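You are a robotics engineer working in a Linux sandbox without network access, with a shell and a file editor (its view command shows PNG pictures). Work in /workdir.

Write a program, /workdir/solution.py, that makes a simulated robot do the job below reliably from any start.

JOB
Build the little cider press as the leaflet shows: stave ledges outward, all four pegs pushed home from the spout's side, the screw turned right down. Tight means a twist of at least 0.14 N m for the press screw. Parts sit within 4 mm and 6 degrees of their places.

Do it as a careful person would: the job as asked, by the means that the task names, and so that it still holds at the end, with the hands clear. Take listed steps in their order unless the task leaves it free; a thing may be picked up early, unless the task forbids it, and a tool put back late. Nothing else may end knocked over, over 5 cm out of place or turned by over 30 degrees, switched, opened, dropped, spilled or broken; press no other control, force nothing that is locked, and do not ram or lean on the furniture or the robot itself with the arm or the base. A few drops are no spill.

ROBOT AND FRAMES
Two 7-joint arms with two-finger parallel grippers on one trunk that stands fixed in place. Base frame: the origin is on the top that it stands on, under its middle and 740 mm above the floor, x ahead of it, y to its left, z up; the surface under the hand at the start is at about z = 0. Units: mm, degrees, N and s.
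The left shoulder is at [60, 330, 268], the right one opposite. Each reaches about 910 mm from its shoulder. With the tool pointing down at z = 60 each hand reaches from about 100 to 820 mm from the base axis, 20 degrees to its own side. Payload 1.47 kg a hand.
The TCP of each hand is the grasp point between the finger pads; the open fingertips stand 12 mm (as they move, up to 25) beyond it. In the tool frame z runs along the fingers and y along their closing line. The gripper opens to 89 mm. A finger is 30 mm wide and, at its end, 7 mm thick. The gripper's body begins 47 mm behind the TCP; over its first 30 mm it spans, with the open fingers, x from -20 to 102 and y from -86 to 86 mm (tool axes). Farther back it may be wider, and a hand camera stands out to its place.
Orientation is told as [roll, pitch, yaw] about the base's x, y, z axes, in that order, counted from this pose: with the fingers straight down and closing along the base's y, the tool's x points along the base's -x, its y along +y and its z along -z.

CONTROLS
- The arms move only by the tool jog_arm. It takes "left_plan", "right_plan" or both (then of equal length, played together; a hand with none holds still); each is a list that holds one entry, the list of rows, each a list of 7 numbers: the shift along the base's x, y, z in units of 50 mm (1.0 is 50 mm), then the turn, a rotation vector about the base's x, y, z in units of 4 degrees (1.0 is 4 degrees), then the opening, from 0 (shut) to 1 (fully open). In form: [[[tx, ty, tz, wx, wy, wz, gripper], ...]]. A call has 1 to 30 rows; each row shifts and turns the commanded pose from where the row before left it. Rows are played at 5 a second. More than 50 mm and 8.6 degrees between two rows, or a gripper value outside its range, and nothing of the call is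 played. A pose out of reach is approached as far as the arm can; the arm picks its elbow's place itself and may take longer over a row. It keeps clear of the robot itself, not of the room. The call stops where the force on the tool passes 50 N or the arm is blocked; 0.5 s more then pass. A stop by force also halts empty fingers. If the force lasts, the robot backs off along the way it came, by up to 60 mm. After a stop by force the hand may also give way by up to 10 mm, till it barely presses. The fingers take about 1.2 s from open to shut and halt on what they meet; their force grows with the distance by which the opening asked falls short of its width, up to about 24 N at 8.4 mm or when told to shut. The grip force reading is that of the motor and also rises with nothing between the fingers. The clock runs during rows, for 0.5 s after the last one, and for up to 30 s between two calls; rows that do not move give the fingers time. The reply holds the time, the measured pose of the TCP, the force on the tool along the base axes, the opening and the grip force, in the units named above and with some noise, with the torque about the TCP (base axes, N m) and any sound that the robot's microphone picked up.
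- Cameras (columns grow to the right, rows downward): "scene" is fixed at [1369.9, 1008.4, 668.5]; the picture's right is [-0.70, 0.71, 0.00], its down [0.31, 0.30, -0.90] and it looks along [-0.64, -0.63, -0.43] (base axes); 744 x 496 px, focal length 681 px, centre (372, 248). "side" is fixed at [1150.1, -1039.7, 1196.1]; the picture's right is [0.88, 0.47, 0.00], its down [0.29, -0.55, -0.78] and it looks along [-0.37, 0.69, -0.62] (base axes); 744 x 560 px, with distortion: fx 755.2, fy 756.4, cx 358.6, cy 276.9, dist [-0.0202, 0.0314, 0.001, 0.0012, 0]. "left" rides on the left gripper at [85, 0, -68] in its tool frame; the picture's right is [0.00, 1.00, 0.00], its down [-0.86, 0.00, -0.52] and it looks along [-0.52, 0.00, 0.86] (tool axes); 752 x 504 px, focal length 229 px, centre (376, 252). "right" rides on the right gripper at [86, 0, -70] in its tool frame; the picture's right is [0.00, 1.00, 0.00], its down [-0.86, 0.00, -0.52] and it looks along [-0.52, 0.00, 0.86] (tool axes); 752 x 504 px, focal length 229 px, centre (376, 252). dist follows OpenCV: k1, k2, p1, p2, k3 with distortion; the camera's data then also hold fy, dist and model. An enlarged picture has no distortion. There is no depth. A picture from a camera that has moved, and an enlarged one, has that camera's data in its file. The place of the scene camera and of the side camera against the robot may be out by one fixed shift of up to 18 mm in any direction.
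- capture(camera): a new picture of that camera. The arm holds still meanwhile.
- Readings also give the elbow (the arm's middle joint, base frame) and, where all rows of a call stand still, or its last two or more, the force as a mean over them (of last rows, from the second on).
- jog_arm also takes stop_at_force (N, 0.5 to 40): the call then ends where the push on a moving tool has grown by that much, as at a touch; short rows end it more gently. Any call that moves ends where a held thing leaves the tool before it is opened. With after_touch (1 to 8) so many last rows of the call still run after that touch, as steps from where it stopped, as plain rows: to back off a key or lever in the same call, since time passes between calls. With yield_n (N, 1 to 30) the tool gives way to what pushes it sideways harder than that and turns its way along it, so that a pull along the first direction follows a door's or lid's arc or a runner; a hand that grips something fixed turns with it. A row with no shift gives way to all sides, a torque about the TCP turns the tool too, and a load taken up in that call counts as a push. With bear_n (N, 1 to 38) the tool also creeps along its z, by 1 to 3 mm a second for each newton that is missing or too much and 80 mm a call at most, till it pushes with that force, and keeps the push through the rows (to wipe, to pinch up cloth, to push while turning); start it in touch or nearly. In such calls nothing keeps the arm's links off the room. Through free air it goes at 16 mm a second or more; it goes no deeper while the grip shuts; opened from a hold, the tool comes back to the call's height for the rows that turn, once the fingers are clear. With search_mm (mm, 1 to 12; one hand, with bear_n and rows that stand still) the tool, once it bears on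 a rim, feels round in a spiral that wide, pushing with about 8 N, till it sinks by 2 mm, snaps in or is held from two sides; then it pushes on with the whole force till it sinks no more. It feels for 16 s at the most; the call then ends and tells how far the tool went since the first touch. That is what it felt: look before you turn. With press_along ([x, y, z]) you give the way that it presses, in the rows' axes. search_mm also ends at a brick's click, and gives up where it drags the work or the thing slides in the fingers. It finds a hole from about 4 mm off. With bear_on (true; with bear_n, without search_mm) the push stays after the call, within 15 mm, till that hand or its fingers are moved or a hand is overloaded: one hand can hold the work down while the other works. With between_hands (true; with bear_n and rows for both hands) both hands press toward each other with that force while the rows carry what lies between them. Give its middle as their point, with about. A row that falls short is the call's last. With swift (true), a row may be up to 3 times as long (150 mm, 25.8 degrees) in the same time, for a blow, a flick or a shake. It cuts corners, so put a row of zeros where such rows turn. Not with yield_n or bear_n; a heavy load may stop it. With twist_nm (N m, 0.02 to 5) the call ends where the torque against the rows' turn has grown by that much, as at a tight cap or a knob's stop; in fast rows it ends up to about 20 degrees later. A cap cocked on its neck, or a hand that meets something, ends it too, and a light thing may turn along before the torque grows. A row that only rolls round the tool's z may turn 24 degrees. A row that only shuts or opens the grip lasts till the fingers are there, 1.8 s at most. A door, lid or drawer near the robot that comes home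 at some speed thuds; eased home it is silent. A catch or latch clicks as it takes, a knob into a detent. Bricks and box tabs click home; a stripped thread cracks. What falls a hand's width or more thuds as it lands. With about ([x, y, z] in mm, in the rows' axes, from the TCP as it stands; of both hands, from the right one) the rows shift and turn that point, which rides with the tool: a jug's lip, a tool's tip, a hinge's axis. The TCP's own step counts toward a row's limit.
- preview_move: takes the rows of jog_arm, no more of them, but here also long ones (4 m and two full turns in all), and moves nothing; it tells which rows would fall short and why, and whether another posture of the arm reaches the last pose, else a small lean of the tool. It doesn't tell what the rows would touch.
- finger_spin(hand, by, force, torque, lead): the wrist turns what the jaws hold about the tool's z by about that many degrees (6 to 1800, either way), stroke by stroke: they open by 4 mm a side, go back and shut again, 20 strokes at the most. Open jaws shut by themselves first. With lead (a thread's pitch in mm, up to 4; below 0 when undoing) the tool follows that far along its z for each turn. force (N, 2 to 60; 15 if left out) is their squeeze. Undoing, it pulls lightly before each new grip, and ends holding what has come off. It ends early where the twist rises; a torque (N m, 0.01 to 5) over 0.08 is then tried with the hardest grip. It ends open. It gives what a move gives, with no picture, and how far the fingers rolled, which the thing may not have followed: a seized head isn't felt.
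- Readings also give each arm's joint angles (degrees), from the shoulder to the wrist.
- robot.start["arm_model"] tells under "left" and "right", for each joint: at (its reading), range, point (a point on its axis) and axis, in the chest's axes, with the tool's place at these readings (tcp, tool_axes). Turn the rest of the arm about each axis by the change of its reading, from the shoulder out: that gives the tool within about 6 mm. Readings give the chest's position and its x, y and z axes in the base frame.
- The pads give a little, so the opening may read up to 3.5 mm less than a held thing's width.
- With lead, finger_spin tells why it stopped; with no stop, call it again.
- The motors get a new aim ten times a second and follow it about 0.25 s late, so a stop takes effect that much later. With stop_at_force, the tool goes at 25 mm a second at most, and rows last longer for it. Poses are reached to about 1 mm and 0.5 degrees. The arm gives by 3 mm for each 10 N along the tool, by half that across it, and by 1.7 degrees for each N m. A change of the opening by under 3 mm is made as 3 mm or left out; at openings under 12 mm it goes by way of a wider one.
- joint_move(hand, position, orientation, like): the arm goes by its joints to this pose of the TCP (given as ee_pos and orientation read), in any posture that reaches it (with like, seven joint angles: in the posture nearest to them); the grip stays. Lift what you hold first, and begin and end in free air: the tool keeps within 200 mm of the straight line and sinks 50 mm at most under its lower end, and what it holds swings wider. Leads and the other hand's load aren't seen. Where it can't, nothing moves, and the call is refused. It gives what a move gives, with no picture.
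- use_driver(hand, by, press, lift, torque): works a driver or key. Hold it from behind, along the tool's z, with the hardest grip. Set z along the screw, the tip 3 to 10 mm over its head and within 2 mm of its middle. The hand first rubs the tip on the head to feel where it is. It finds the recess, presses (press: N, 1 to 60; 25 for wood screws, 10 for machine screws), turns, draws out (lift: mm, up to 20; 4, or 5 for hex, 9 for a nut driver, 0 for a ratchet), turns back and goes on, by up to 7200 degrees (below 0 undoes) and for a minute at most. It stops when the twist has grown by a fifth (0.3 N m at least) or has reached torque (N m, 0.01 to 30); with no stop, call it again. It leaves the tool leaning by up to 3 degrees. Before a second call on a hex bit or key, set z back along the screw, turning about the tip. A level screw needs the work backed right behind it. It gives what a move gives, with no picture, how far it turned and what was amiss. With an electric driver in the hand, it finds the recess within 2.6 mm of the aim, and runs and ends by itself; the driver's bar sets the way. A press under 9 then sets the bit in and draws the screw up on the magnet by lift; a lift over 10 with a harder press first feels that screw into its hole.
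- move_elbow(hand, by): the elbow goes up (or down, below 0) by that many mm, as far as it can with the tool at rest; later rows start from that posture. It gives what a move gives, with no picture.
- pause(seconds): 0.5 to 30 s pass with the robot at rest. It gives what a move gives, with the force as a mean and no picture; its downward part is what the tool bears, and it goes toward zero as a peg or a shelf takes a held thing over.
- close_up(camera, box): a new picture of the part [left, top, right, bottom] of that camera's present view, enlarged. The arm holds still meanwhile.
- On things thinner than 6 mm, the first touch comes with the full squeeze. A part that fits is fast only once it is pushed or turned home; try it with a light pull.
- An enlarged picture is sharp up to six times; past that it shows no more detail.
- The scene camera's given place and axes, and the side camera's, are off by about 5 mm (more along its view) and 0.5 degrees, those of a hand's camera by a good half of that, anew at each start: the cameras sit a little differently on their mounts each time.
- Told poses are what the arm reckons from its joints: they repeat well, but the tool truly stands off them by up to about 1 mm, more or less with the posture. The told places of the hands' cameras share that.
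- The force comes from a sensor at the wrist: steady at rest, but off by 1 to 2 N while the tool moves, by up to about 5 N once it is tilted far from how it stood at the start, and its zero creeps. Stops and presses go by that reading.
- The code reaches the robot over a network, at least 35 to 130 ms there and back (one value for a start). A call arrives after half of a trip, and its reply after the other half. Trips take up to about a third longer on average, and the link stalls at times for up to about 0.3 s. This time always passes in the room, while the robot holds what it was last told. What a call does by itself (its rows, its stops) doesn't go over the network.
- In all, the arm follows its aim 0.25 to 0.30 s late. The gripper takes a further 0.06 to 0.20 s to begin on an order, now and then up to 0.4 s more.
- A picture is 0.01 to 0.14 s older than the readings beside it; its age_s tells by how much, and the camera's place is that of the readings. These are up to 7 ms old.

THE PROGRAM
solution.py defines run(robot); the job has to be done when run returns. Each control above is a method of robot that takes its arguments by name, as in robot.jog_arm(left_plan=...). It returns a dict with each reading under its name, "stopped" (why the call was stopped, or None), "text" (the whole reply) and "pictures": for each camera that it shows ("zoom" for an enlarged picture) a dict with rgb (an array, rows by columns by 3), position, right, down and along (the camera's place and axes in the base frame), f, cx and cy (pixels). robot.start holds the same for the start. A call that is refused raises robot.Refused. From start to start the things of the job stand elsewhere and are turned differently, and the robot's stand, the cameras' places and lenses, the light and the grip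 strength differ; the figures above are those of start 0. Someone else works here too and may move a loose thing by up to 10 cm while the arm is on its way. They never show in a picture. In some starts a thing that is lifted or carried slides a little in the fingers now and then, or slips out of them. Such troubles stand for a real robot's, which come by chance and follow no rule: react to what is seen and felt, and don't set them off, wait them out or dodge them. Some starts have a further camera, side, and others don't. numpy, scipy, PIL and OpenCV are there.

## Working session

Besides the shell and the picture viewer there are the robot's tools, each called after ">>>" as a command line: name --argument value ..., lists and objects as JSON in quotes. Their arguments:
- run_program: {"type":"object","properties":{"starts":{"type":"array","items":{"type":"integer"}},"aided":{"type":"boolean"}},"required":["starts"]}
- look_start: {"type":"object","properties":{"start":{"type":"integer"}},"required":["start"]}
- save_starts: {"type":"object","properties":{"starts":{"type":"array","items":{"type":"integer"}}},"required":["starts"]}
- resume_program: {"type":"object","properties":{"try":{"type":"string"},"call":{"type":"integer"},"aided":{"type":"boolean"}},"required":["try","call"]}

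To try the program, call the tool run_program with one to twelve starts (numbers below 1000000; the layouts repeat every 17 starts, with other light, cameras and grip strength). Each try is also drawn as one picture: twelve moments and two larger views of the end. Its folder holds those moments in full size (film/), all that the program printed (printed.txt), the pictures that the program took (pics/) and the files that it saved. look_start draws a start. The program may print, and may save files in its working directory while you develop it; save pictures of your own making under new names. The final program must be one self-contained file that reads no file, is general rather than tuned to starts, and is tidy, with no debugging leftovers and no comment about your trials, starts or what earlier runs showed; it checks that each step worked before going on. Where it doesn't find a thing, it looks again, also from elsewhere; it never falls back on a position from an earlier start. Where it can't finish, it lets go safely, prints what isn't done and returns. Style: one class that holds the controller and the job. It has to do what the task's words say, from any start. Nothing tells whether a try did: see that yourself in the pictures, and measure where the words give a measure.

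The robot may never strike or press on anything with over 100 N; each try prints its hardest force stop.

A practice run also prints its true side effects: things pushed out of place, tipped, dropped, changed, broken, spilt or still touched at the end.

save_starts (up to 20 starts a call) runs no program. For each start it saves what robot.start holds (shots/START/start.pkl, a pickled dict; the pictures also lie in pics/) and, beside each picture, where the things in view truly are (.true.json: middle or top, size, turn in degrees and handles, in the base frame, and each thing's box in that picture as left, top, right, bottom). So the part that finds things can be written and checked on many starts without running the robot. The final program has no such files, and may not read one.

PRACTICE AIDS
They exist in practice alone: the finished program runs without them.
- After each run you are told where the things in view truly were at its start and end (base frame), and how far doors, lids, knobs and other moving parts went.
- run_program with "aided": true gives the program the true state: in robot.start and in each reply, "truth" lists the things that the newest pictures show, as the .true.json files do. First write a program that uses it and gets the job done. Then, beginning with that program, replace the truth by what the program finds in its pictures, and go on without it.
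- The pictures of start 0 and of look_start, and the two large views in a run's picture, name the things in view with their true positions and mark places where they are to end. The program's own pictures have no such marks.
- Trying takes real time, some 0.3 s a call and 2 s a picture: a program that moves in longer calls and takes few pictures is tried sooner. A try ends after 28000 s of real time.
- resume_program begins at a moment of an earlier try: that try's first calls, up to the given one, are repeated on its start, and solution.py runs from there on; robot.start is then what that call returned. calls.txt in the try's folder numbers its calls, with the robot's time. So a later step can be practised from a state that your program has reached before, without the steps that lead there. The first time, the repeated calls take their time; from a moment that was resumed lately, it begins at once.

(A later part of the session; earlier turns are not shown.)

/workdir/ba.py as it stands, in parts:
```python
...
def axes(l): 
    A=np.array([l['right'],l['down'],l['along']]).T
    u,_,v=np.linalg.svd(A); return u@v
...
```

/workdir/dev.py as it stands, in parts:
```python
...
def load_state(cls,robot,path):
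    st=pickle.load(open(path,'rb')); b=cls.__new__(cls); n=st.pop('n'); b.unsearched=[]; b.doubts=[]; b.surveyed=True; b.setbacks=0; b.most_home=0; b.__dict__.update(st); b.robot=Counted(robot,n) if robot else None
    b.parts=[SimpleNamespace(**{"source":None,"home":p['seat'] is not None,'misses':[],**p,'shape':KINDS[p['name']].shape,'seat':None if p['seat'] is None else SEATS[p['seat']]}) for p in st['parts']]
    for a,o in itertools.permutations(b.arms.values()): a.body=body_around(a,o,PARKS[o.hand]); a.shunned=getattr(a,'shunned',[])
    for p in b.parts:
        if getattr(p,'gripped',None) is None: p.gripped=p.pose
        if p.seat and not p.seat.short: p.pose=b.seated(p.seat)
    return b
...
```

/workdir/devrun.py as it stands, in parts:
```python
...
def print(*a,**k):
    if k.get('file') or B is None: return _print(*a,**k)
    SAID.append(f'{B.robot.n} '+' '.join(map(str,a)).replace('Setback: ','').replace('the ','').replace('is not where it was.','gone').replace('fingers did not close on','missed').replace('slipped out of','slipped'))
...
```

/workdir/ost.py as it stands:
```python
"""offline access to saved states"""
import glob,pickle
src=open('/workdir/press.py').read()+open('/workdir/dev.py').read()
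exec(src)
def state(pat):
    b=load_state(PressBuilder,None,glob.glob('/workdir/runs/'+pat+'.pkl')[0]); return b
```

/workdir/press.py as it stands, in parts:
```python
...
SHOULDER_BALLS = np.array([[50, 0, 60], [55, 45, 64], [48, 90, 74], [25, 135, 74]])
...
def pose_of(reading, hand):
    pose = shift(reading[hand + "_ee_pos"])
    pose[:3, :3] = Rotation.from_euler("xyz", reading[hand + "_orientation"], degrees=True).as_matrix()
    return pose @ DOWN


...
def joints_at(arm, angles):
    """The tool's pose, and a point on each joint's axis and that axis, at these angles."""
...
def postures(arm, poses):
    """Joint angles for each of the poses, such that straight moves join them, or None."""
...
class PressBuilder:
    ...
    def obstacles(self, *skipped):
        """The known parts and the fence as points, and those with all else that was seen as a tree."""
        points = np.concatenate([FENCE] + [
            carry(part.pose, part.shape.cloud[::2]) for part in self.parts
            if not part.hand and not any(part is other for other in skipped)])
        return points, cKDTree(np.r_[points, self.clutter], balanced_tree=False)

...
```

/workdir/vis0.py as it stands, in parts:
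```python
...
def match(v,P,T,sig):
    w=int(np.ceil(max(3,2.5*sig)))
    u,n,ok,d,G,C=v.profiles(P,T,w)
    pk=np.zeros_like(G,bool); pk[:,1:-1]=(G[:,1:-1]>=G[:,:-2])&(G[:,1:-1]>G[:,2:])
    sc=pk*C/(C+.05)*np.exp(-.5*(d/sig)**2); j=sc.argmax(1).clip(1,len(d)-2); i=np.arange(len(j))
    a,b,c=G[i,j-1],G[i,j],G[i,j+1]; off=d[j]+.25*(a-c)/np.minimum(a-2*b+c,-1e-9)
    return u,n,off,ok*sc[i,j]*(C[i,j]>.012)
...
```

View /workdir/tmp/a0.png

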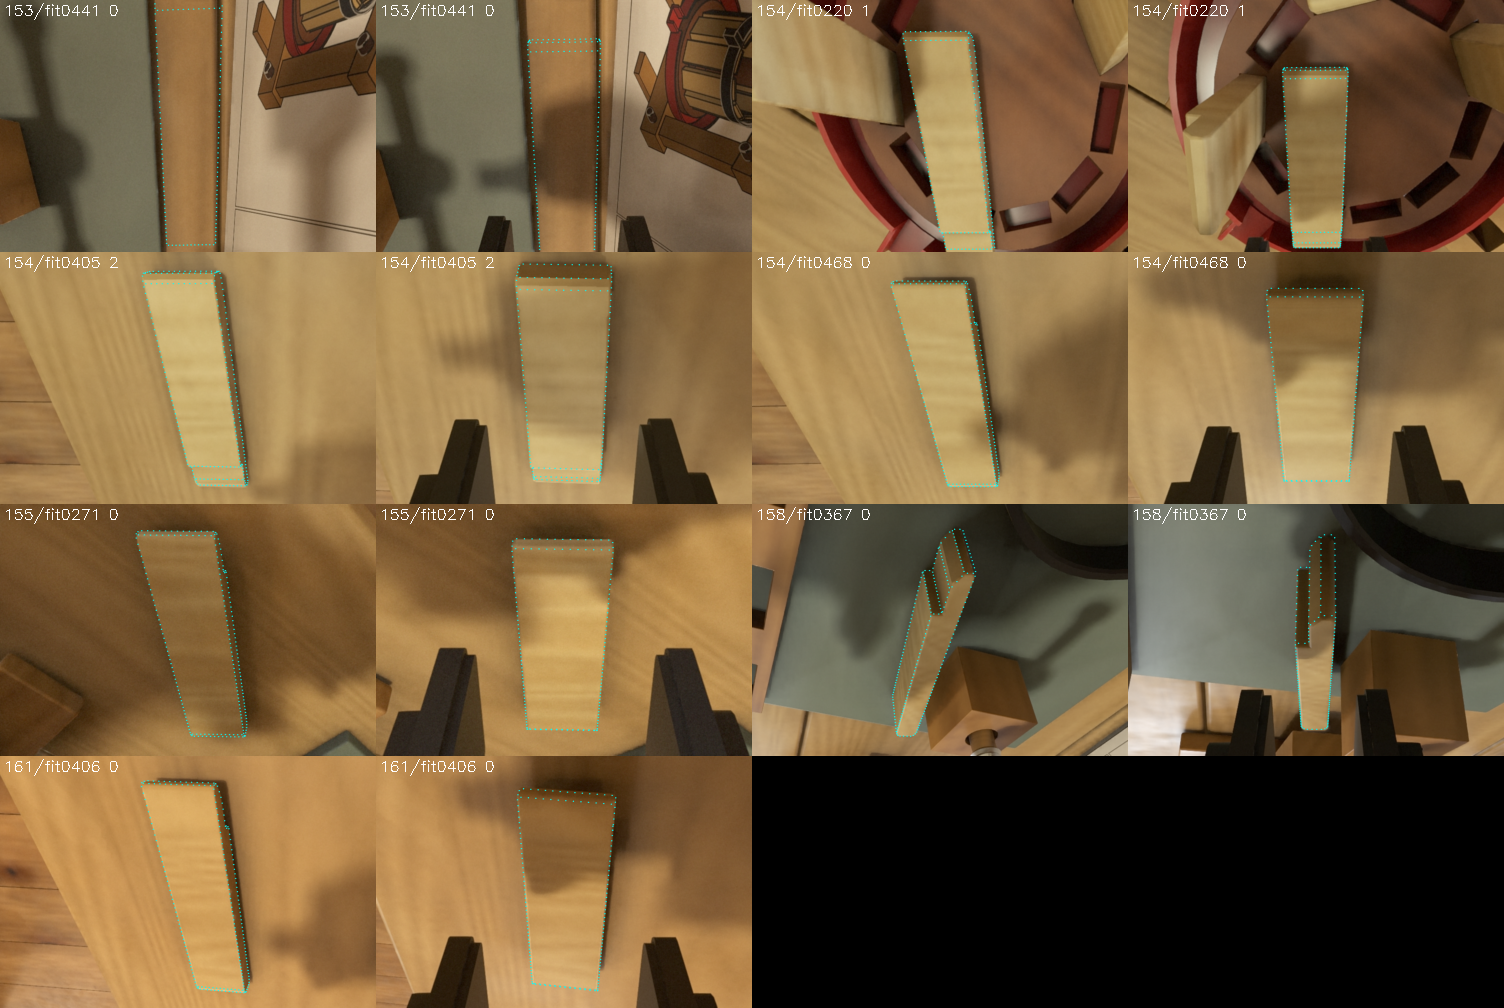

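```bash
cd /workdir; cat > tmp/t31.py <<'E'
from ost import *
import re,ast
for d in sorted(glob.glob('runs/03[78]_start*'))[::2]:
    fs=sorted(glob.glob(d+'/state*.pkl'),key=lambda s:int(re.findall(r'state(\d+)',s)[0]))
    if len(fs)<2: continue
    b=load_state(PressBuilder,None,fs[1]); tree=b.obstacles()[1]; arm=b.arms['right']; R=[]
    for l in open(d+'/log.txt'):
        m=re.match(r'(\d+) \w+ r \S+ (\[.*?\]) (\[.*?\])',l)
        if m:
            T=pose_of({'r_ee_pos':eval(m[2]),'r_orientation':eval(m[3])},'r'); q=postures(arm,[T])
            if q:
                _,j,ax=joints_at(arm,q[0]); balls=j[1]+np.sign(arm.axes[0,2])*SHOULDER_BALLS[:,:2]@ax[1:3]
                R.append(((tree.query(balls)[0]-SHOULDER_BALLS[:,2]).min(),int(m[1]),T[:3,3].round(),q[0][:2].round()))
    R.sort(key=lambda r:r[0]); print(d[5:],np.percentile([r[0] for r in R],[0,5,25,50]).round(),R[0][1:])
E
./p tmp/t31.py
```

```text
037_start136 [ 1. 23. 31. 38.] (3, array([ 350., -480.,  360.]), array([-27., -29.]))
037_start141 [17. 18. 37. 49.] (282, array([ 350., -480.,  360.]), array([-28., -29.]))
037_start146 [16. 16. 41. 53.] (262, array([ 349., -480.,  360.]), array([-28., -29.]))
037_start148 [19. 33. 41. 52.] (3, array([ 350., -480.,  360.]), array([-28., -29.]))
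037_start150 [17. 30. 38. 49.] (263, array([ 350., -480.,  360.]), array([-28., -29.]))
038_start153 [ 8.  8. 31. 39.] (512, array([ 360., -430.,  360.]), array([-19., -31.]))
038_start155 [13. 26. 35. 43.] (245, array([ 360., -430.,  360.]), array([-19., -31.]))
038_start157 [ 2. 10. 29. 40.] (3, array([ 374., -330.,  350.]), array([-32., -35.]))
038_start159 [13. 25. 35. 44.] (284, array([ 359., -430.,  360.]), array([-19., -31.]))
038_start161 [17. 26. 37. 46.] (3, array([ 360., -430.,  360.]), array([-19., -31.]))
```

```bash
cd /workdir && ls && cat cfg.json && cat devx.py && wc -l src/*.py && cat dev.py | head -120
```

```text
__pycache__
ba.py
build.py
cfg.json
dev.py
dev0.py
dev1.py
devrun.py
devx.py
ed.py
lg
lh
lx
m2.py
m3.py
m4.py
m5.py
m6.py
m7.py
m_bed.py
map.py
ost.py
p
pics
press.py
runs
shots
show.py
show2.py
solution.py
src
start0
tmp
tools.py
vis0.py
{"calls":1900,"setbacks":10}
# forced drops for practising recovery
_sw=Dev.swing
def swing(s,arm,poses,**k):
    H=s.held(arm)
    if not hasattr(s,'plan'):
        seed=int(os.getcwd().rsplit('start',1)[1].split('_')[0].strip('/')); r=np.random.default_rng(seed); s.drng=r
        s.plan={('stave',int(r.integers(0,10))),('peg',int(r.integers(0,4)))}|{(str(n),int(r.integers(0,2)) if n=='upright' else 0) for n in r.choice(['hoop','plate','upright','upright','beam','screw'],2,replace=False)}
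        L('drop plan',s.plan)
    key=H and (H[0].name,sum(p.name==H[0].name and p.seat is not None for p in s.parts))
    if H and key in s.plan:
        s.plan.discard(key); routes=[]
        for route in s.routes(arm,poses):
            routes.append(route)
            if route[0]>18: break
        room,up,over,angles=max(routes,key=lambda r:r[0],default=(0,None,None,None))
        if room>=4:
            u=s.drng.uniform(-.3,1)
            if u<0: s.move(arm,between(arm.aim,up,-u/.3))
            else:
                s.move(arm,up); n=max(1,int(u*24)); s.jog(arm,*((joints_at(arm,a)[0],30) for a in angles[1:n+1]))
            print('DROP',key[0],s.tool(arm)[:3,3].round())
            g=s.reading[arm.hand+'_finger_gap']; P={arm.hand+'_plan':[[[0]*6+[min(1,(g+12)/89)]]*6]}
            s.robot.jog_arm(**P); s.reading=s.robot.jog_arm(**{arm.hand+'_plan':[[[0]*7]*8]}); s.arrived(arm,arm.aim)
    return _sw(s,arm,poses,**k)
Dev.swing=swing
   285 src/a_geometry.py
   251 src/b_vision.py
   253 src/c_finding.py
   271 src/d_arm.py
   941 src/e_job.py
  2001 total
# ---- development harness (appended to the program)
import pickle, os, sys, traceback, time, json, copy
import warnings; warnings.simplefilter('ignore')
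np.set_printoptions(precision=2,suppress=True,linewidth=200)
CFG=json.load(open('/workdir/cfg.json'))
def eul(T): return np.round(T[:3,3],1).tolist(),np.round(Rotation.from_matrix(T[:3,:3]).as_euler('ZYX',degrees=True),1).tolist()
def dif(A,B):
    D=inverse(A)@B; return np.r_[D[:3,3],Rotation.from_matrix(D[:3,:3]).as_rotvec(degrees=True)].round(2)
class Counted:
    def __init__(s,r,n=0): s.r=r; s.n=n; s.start=r.start; s.Refused=r.Refused; s.log=open('log.txt','a'); s.tag=''
    def __getattr__(s,k):
        def f(**kw):
            s.n+=1
            try: out=getattr(s.r,k)(**kw)
            except s.Refused as e: s.n-=1; print(s.n,k,'REFUSED',e,{a:np.round(v,1).tolist() for a,v in kw.items() if a in('position','orientation','like')},file=s.log,flush=True); raise
            h=kw.get('hand') or ('left' if 'left_plan' in kw else 'right')
            if 'clock' in out and h+'_ee_pos' in out:
                ex=[l[:170] for l in out['text'].split('\n') if not l.startswith(('left_','right_','clock','chest','left joints','right joints','stops so far'))]
                print(s.n,k[:5],h[0],out['clock'],out[h+'_ee_pos'],out[h+'_orientation'],'F',out.get(h+'_mean force',out[h+'_ft_force']),'T',out[h+'_ft_torque'],'g',out[h+'_finger_gap'],ex or '',file=s.log,flush=True)
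            return out
        return f
SEATS=[s for v in STEPS.values() for s in v]
def say(b,*a): print(b.robot.n,*a); print('#',*a,file=b.robot.log,flush=True)
def save_state(b,tag):
    st={k:v for k,v in b.__dict__.items() if k not in('robot','parts','reading')}; st['scene']=SimpleNamespace(**{**vars(b.scene),'raw':None,'image':np.zeros((*b.scene.image.shape[:2],0))})
    st['parts']=[{**p.__dict__,'shape':None,'seat':next((i for i,s in enumerate(SEATS) if s is p.seat),None)} for p in b.parts]
    st['reading']={k:v for k,v in b.reading.items() if k!='pictures'}; st['n']=b.robot.n
    pickle.dump(st,open(f'state{b.robot.n}.pkl','wb')); print('#state',b.robot.n,tag,file=b.robot.log,flush=True)
def load_state(cls,robot,path):
    st=pickle.load(open(path,'rb')); b=cls.__new__(cls); n=st.pop('n'); b.unsearched=[]; b.doubts=[]; b.surveyed=True; b.setbacks=0; b.most_home=0; b.__dict__.update(st); b.robot=Counted(robot,n) if robot else None
    b.parts=[SimpleNamespace(**{"source":None,"home":p['seat'] is not None,'misses':[],**p,'shape':KINDS[p['name']].shape,'seat':None if p['seat'] is None else SEATS[p['seat']]}) for p in st['parts']]
    for a,o in itertools.permutations(b.arms.values()): a.body=body_around(a,o,PARKS[o.hand]); a.shunned=getattr(a,'shunned',[])
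    for p in b.parts:
        if getattr(p,'gripped',None) is None: p.gripped=p.pose
        if p.seat and not p.seat.short: p.pose=b.seated(p.seat)
    return b
_fit=fit; FITS=[]
def keep(b,views,parts,tag):
    """store views and the state for offline study"""
    V=[{**v.__dict__,'image':cv2.imencode('.png',v.raw)[1],'raw':None} for v in views]
    pickle.dump((V,parts),open(f'fit{b.robot.n:04d}_{tag}.pkl','wb'))
_mv=make_view
def make_view(picture,*a,**k):
    v=_mv(picture,*a,**k); v.raw=np.asarray(picture['rgb'],np.uint8); return v
def pack(p): return (p.name,p.pose.copy() if p.name!='gripper' else 2*p.shape.planes[0][4,3],p.hand)
class Dev(PressBuilder):
    pass
exec(open('/workdir/devrun.py').read())
```

```bash
cd /workdir && cat src/c_finding.py
```

```text
# ----------------------------------------------------------------------- finding parts

def level_scan(scan):
    """Shifts a scan made with an uncorrected camera so that the table lies at z = 0."""
    heights = scan.points[..., 2][scan.sure]
    counts, bounds = np.histogram(heights, np.arange(-15, 16))
    table = bounds[ndimage.gaussian_filter1d(counts * 1.0, 1.5).argmax()] + 0.5
    scan.points = scan.points - table * Z
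    return -table


def tone_mask(scan, tone):
    """Where the picture has the colour of a dark or a light part, and is no drawing on the leaflet."""
    table = np.median(scan.colours[scan.sure & (abs(scan.points[..., 2]) < 4)], axis=0)
    ratio = np.log((scan.colours + 8) / (table + 8))
    brightness, redness = ratio[..., :2].mean(-1), ratio[..., 0] - ratio[..., 1]
    paper = (ratio[..., 2] > np.maximum(ratio[..., 0] + 0.35, 0.4)) & (scan.points[..., 2] > 18)
    wanted = cv2.blur(np.float32(paper), (41, 41)) < 0.25
    if tone == "dark":
        return wanted & ((brightness < -0.95) | ((brightness < -0.6) & (redness > -0.05)))
    if tone == "light":
        return wanted & (brightness > -0.8) & (abs(redness) < 0.17)
    return wanted


def edge_maps(scan, bins=8):
    """Per direction, how near each pixel of the scan is to a clear edge that runs that way."""
    image = np.log(np.float32(scan.view.image) + 15)
    dx, dy = cv2.Sobel(image, -1, 1, 0, scale=0.25), cv2.Sobel(image, -1, 0, 1, scale=0.25)
    maps = []
    for angle in np.arange(bins) * np.pi / bins:
        across = np.linalg.norm(dy * np.cos(angle) - dx * np.sin(angle), axis=2)
        along = np.linalg.norm(dx * np.cos(angle) + dy * np.sin(angle), axis=2)
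        clear = cv2.GaussianBlur(np.maximum(across - 1.5 * along, 0), (0, 0), 0.8)
        near = cv2.GaussianBlur(cv2.dilate(clear / (clear + 0.12), np.ones((2, 2))), (0, 0), 1.3)
        maps.append(cv2.resize(near, scan.sure.shape[::-1], interpolation=cv2.INTER_AREA))
    return np.float32(maps)


def make_scan(views):
    """A stereo scan with its edge maps, where it shows something new, and how high parts may rest."""
    scan = stereo(views)
    scan.edges, scan.new, scan.ceiling = edge_maps(scan), np.ones(scan.sure.shape, bool), 75
    for view in views:
        view.image = np.uint8(view.image + 0.5)
    return scan


def likeness(scan, wanted, shape, poses, count):
    """How well many poses of a shape agree with a scan's depths, colours and edges."""
    eye, (height, width) = scan.view.pose[:3, 3], scan.sure.shape
    rotations, places = poses[:, :3, :3], poses[:, :3, 3]
    lens = np.diag([0.5, 0.5, 1]) @ scan.view.lens @ scan.view.pose[:3, :3].T
    to_image = np.float32(lens @ rotations).transpose(0, 2, 1)
    origin = np.float32((places - eye) @ lens.T)[:, None]
    towards_eye = np.float32(unit(np.einsum("nd,ndk->nk", eye - places, rotations) - shape.middle))
    depths = np.float32(np.where(scan.sure, (scan.points - eye) @ lens[2], np.nan))

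    def look_up(points):
        seen = np.float32(points) @ to_image + origin
        pixels = seen[..., :2] / seen[..., 2:]
        column, row = np.int32(pixels + 0.25).transpose(2, 0, 1)
        inside = (column > 0) & (column < width) & (row > 0) & (row < height)
        row, column = row * inside, column * inside
        return pixels, (row, column), inside, depths[row, column] - seen[..., 2]

    rng = np.random.default_rng(1)
    some = rng.permutation(len(shape.skin))[:count]
    _, where, inside, behind = look_up(shape.skin[some])
    facing = np.maximum(towards_eye @ np.float32(shape.skin_normals[some]).T, 0)
    closeness = 1 / (1 + (behind / 7) ** 2)
    agrees = np.nan_to_num(np.where(behind < 0, closeness, 1.6 * closeness - 0.6), nan=0.25)
    agrees = np.where(wanted[where], agrees, np.minimum(agrees, 0) - 0.3 * ~(behind < -8))
    skin = (agrees * facing * inside).sum(1) / facing.sum(1)

    some = np.concatenate([visible_edges(shape, shape.middle + 400 * direction)
                           for direction in towards_eye[rng.choice(len(poses), 5)]])
    some = rng.permutation(np.unique(some))[:count]
    pixels, where, inside, behind = look_up(shape.points[some])
    along = look_up(shape.points[some] + shape.tangents[some])[0] - pixels
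    direction = np.int32(np.arctan2(along[..., 1], along[..., 0]) * 8 / np.pi + 16.5) % 8
    facing = np.einsum("nd,mkd->knm", towards_eye, np.float32(shape.normals[some]))
    shown = np.where(shape.smooth[some], abs(facing.mean(0)) < 0.3, facing.max(0) > 0.1)
    found = scan.edges[(direction, *where)] * np.nan_to_num(1 / (1 + (behind / 15) ** 2), nan=0.3)
    return skin + 2 * (found * shown * inside).sum(1) / (shown.sum(1) + 3)


def distinct(poses, scores, shape, limit, share=1):
    """The best poses; at most share of them, turned differently, lie at one place."""
    order = np.argsort(-scores)
    middles = poses[:, :3, 3] + poses[:, :3, :3] @ shape.middle
    crowd, kept = np.zeros(len(poses)), []
    while len(order) and len(kept) < limit:
        kept.append(order[0])
        near = order[np.linalg.norm(middles[order] - middles[order[0]], axis=1) < 12]
        alike = np.linalg.norm(poses[near, :3, :3] - poses[order[0], :3, :3], axis=(1, 2)) < 0.15
        crowd[near] += 1 + share * alike
        order = order[crowd[order] < share]
    return poses[kept], scores[kept]


def propose(scan, name, wanted, rest, only_new, rng, limit):
    """Likely poses of a part in one way of resting, by a random search that narrows down."""
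    shape, lookalikes = KINDS[name].shape, KINDS[name].lookalikes
    anchors = scan.points[wanted & scan.sure & (scan.new | (not only_new)) & (scan.points[..., 2] > 6)]
    if len(anchors) < 20:
        return []
    tops = shape.skin[shape.skin_normals @ rest[2, :3] > 0.45]
    poses = np.tile(rest, (40000, 1, 1))
    poses[:, :3, :3] = Rotation.from_rotvec(rng.uniform(0, 7, (len(poses), 1)) * Z).as_matrix() @ rest[:3, :3]
    poses[:, :3, 3] = (rng.choice(anchors, len(poses))
                       - np.einsum("nij,nj->ni", poses[:, :3, :3], rng.choice(tops, len(poses))))
    underside = poses[:, 2, 3] + (shape.cloud @ rest[2, :3]).min()
    poses = poses[(underside > -8) & (underside < scan.ceiling)]
    if len(poses) < 20:
        return []
    scores = np.concatenate([likeness(scan, wanted, shape, poses[k:k + 5000], 50) for k in range(0, len(poses), 5000)])
    levers = np.maximum((shape.cloud @ rest[:3, :3].T).std(0), 3)
    tipping = 0.5 if rest[2, 2] < 0.99 else KINDS[name].lean / 8
    sway = np.array([tipping, tipping, 1]) / np.hypot(levers[:2].max(), [levers[2], levers[2], levers[:2].min()])
    swaps = np.array([np.eye(4)] * (2 * len(lookalikes) + 1) + [t for t in lookalikes if t[2, 2] > 0])
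    for chains, spread in ((12, 7), (10, 6), (8, 4), (6, 4), (4, 3), (3, 2), (2, 2), (2, 1.2), (1, 0.8)):
        best, _ = distinct(poses, scores, shape, chains * limit, (chains + 1) // 2)
        tries = 240 // chains
        poses = np.repeat(best, tries, axis=0) @ rng.choice(swaps, len(best) * tries)
        sizes = spread * rng.uniform(0.1, 1.2, (len(poses), 1))
        middles = poses[:, :3, 3] + poses[:, :3, :3] @ shape.middle
        middles += rng.normal(size=middles.shape) * sizes * [1, 1, 0.5]
        turns = Rotation.from_rotvec(rng.normal(size=middles.shape) * sizes * sway).as_matrix()
        poses[:, :3, :3] = turns @ poses[:, :3, :3]
        poses[:, :3, 3] = middles - poses[:, :3, :3] @ shape.middle
        poses[::tries] = best
        scores = likeness(scan, wanted, shape, poses, 400 // min(chains, 3))
        winners = scores.reshape(-1, tries).argmax(1) + np.arange(0, len(scores), tries)
        poses, scores = poses[winners], scores[winners]
    return list(zip(*distinct(poses, scores, shape, limit)))


def unexplained(scan, parts, margin=3.5):
    """Where the scan shows something other than the given parts."""
    result = np.ones(scan.sure.shape, bool)
    for part in parts:
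        near = np.linalg.norm(scan.points - middle(part), axis=-1) < part.shape.radius + 2 * margin
        result[near] &= depth_inside(part.shape, carry(inverse(part.pose), scan.points[near])) < -margin
    return result


def overlap(part, other):
    """Whether two parts would pass through each other."""
    if np.linalg.norm(middle(part) - middle(other)) > part.shape.radius + other.shape.radius:
        return False
    return any((depth_inside(a.shape, carry(inverse(a.pose) @ b.pose, b.shape.skin[::5])) > -0.5).mean() > 0.12
               for a, b in ((part, other), (other, part)))


def slack_of(part, size=1.0):
    """How far a first guess of the part's pose may be out; round parts are not spun."""
    tilt = KINDS[part.name].lean if abs(part.pose[2, 2]) > 0.995 else 4
    return size * np.array([3, 3, 3, tilt, tilt, 0 if part.name in ("peg", "plate") else 6])


def best_of(part, poses, slack, views, others, reaches):
    """Fits the part from each of the poses and keeps the best; returns its support."""
    others = [other for other in others if other is not part]
    rivals = [changed(part, pose=pose) for pose in poses]
    for rival in rivals:
        fit(views, [([rival], slack)], reaches, others)
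    best = max(rivals, key=lambda rival: evidence(rival, views, others))
    part.pose = best.pose
    return support(best, views, others)


def best_lookalike(part, views, others, reaches=(1.5, 1, 0.7, 0.5)):
    """Gives the part the best of the poses that look alike, and returns its support.

    A lying stave must also be plain, unlike the slotted rack that has the same width.
    """
    others = [other for other in others if other is not part]
    poses = [part.pose @ t for t in KINDS[part.name].lookalikes]
    poses = [pose for pose in poses if pose[2, 2] > -0.95 or part.pose[2, 2] < -0.95]
    poses.sort(key=lambda pose: -evidence(make_part(part.name, pose), views, others))
    seen = best_of(part, [part.pose] + poses[:2], slack_of(part, 0.5), views, others, reaches)
    return seen - (mottling(part, views, others) if part.name == "stave" and part.pose[2, 2] < 0.9 else 0)


def measure(part, views, others, rng):
    """Fits a part from near its pose, and from poses around that if the fit is poor; returns its support."""
    reaches, start = (3, 2, 1.5, 1, 0.7, 0.5, 0.4), part.pose
    best_of(part, [shift(z * Z) @ start for z in (0, -4, -8, 4)], slack_of(part), views, others, reaches)
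    best_of(part, [part.pose, start], slack_of(part) * [0.5, 0.5, 0.1, 1, 1, 0.1], views, others, reaches)
    seen = best_lookalike(part, views, others, (1, 0.7, 0.5, 0.3))
    if seen > 0.62:
        return seen
    poses = [shift(rng.uniform(-5, 5, 3)) @ turn(rng.uniform(-1200, 1200) / part.shape.radius ** 1.2 * Z, middle(part))
             @ start for _ in range(20)]
    best_of(part, [part.pose, *poses], slack_of(part), views, others, reaches)
    return best_lookalike(part, views, others, (1, 0.7, 0.5, 0.3))


def measure_slide(part, views, others, tools):
    """Fits a held part that may have slid down, or turned, while the tool had either of two poses."""
    then, now = (tool[2, :3] * [-1, 0, -1] for tool in tools)
    slides = 2.5 * np.unique([np.round(a * then + b * now) for a in range(7) for b in range(7 - a)], axis=0)
    slack, best = np.r_[np.maximum(abs(then), abs(now)) + [0.15, 0.2, 0.15], 0.15, 0.2, 0.15], -1
    for widest, every, enough in ((0, 1, 0.58), (4, 1, 0.52), (24, 2, 0.52), (72, 3, 0)):
        poses = [shift(slide) @ turn(angle * Y, PADS) @ part.gripped
                 for angle in range(-widest, widest + 1, 4) for slide in slides[::every]]
        rival, wider = changed(part), [1 + widest / 4, 1, 1 + widest / 24, 1, 8 if widest else 1, 1]
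        seen = best_of(rival, poses, slack * wider, views, others, (3, 2, 1.5, 1, 0.7, 0.5))
        if seen > best + 0.06:
            part.pose, best = rival.pose, seen
        if support(part, views[:1], others) > enough:
            break
    fit(views[:1], [([part], [0.3, 0.5, 0, 0.15, 0.2, 0.15])], (1, 0.7, 0.5, 0.4, 0.3), others)


def covers(part, other):
    """Whether some of the part lies over the other."""
    upper, lower = (carry(p.pose, p.shape.cloud[::3]) for p in (part, other))
    distances, nearest = cKDTree(lower[:, :2]).query(upper[:, :2], distance_upper_bound=2)
    over = np.isfinite(distances)
    return over.sum() > 8 and np.median(upper[over, 2] - lower[nearest[over], 2]) > 0


def find(scans, name, count, known, rng, doubts=()):
    """Up to count parts of a kind that the scans show besides the known parts.

    Later rounds also try fallen poses and old clutter, and ask for less support. doubts lists
    places where a closer look showed no part; a find there needs more.
    """
    found, checked = [], []
    views = [view for scan in scans for view in scan.views]
    for fallen, only_new, needed in ((False, True, 0.5), (True, True, 0.5), (False, False, 0.46), (True, False, 0.39)):
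        candidates, lack = [], count - len(found)
        for scan in scans:
            wanted = tone_mask(scan, KINDS[name].tone) & unexplained(scan, known + found)
            for rest in KINDS[name].rests + fallen * KINDS[name].fallen:
                candidates += propose(scan, name, wanted, rest, only_new, rng, lack + 2)
        for pose, score in sorted(candidates, key=lambda c: -c[1])[:3 * lack + 3]:
            part = make_part(name, pose)
            if score > 0.7 and not any(overlap(part, other) for other in known + found):
                fit(views, [([part], slack_of(part))], (3, 2, 1.5, 1, 0.7, 0.5), known + found)
                if support(part, views, known + found) > 0.3 and cloud(part)[:, 2].min() > -6:
                    doubt = 0.08 * sum(np.linalg.norm(middle(part) - place) < 25 for place in doubts)
                    checked.append((best_lookalike(part, views, known + found) - doubt, score, part))
        for seen, _, part in sorted(checked, key=lambda c: -c[0] - 0.2 * c[1]):
            if len(found) < count and seen > needed and not any(overlap(part, other) for other in known + found):
                found.append(part)
        if len(found) == count:
            break
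    return found
```

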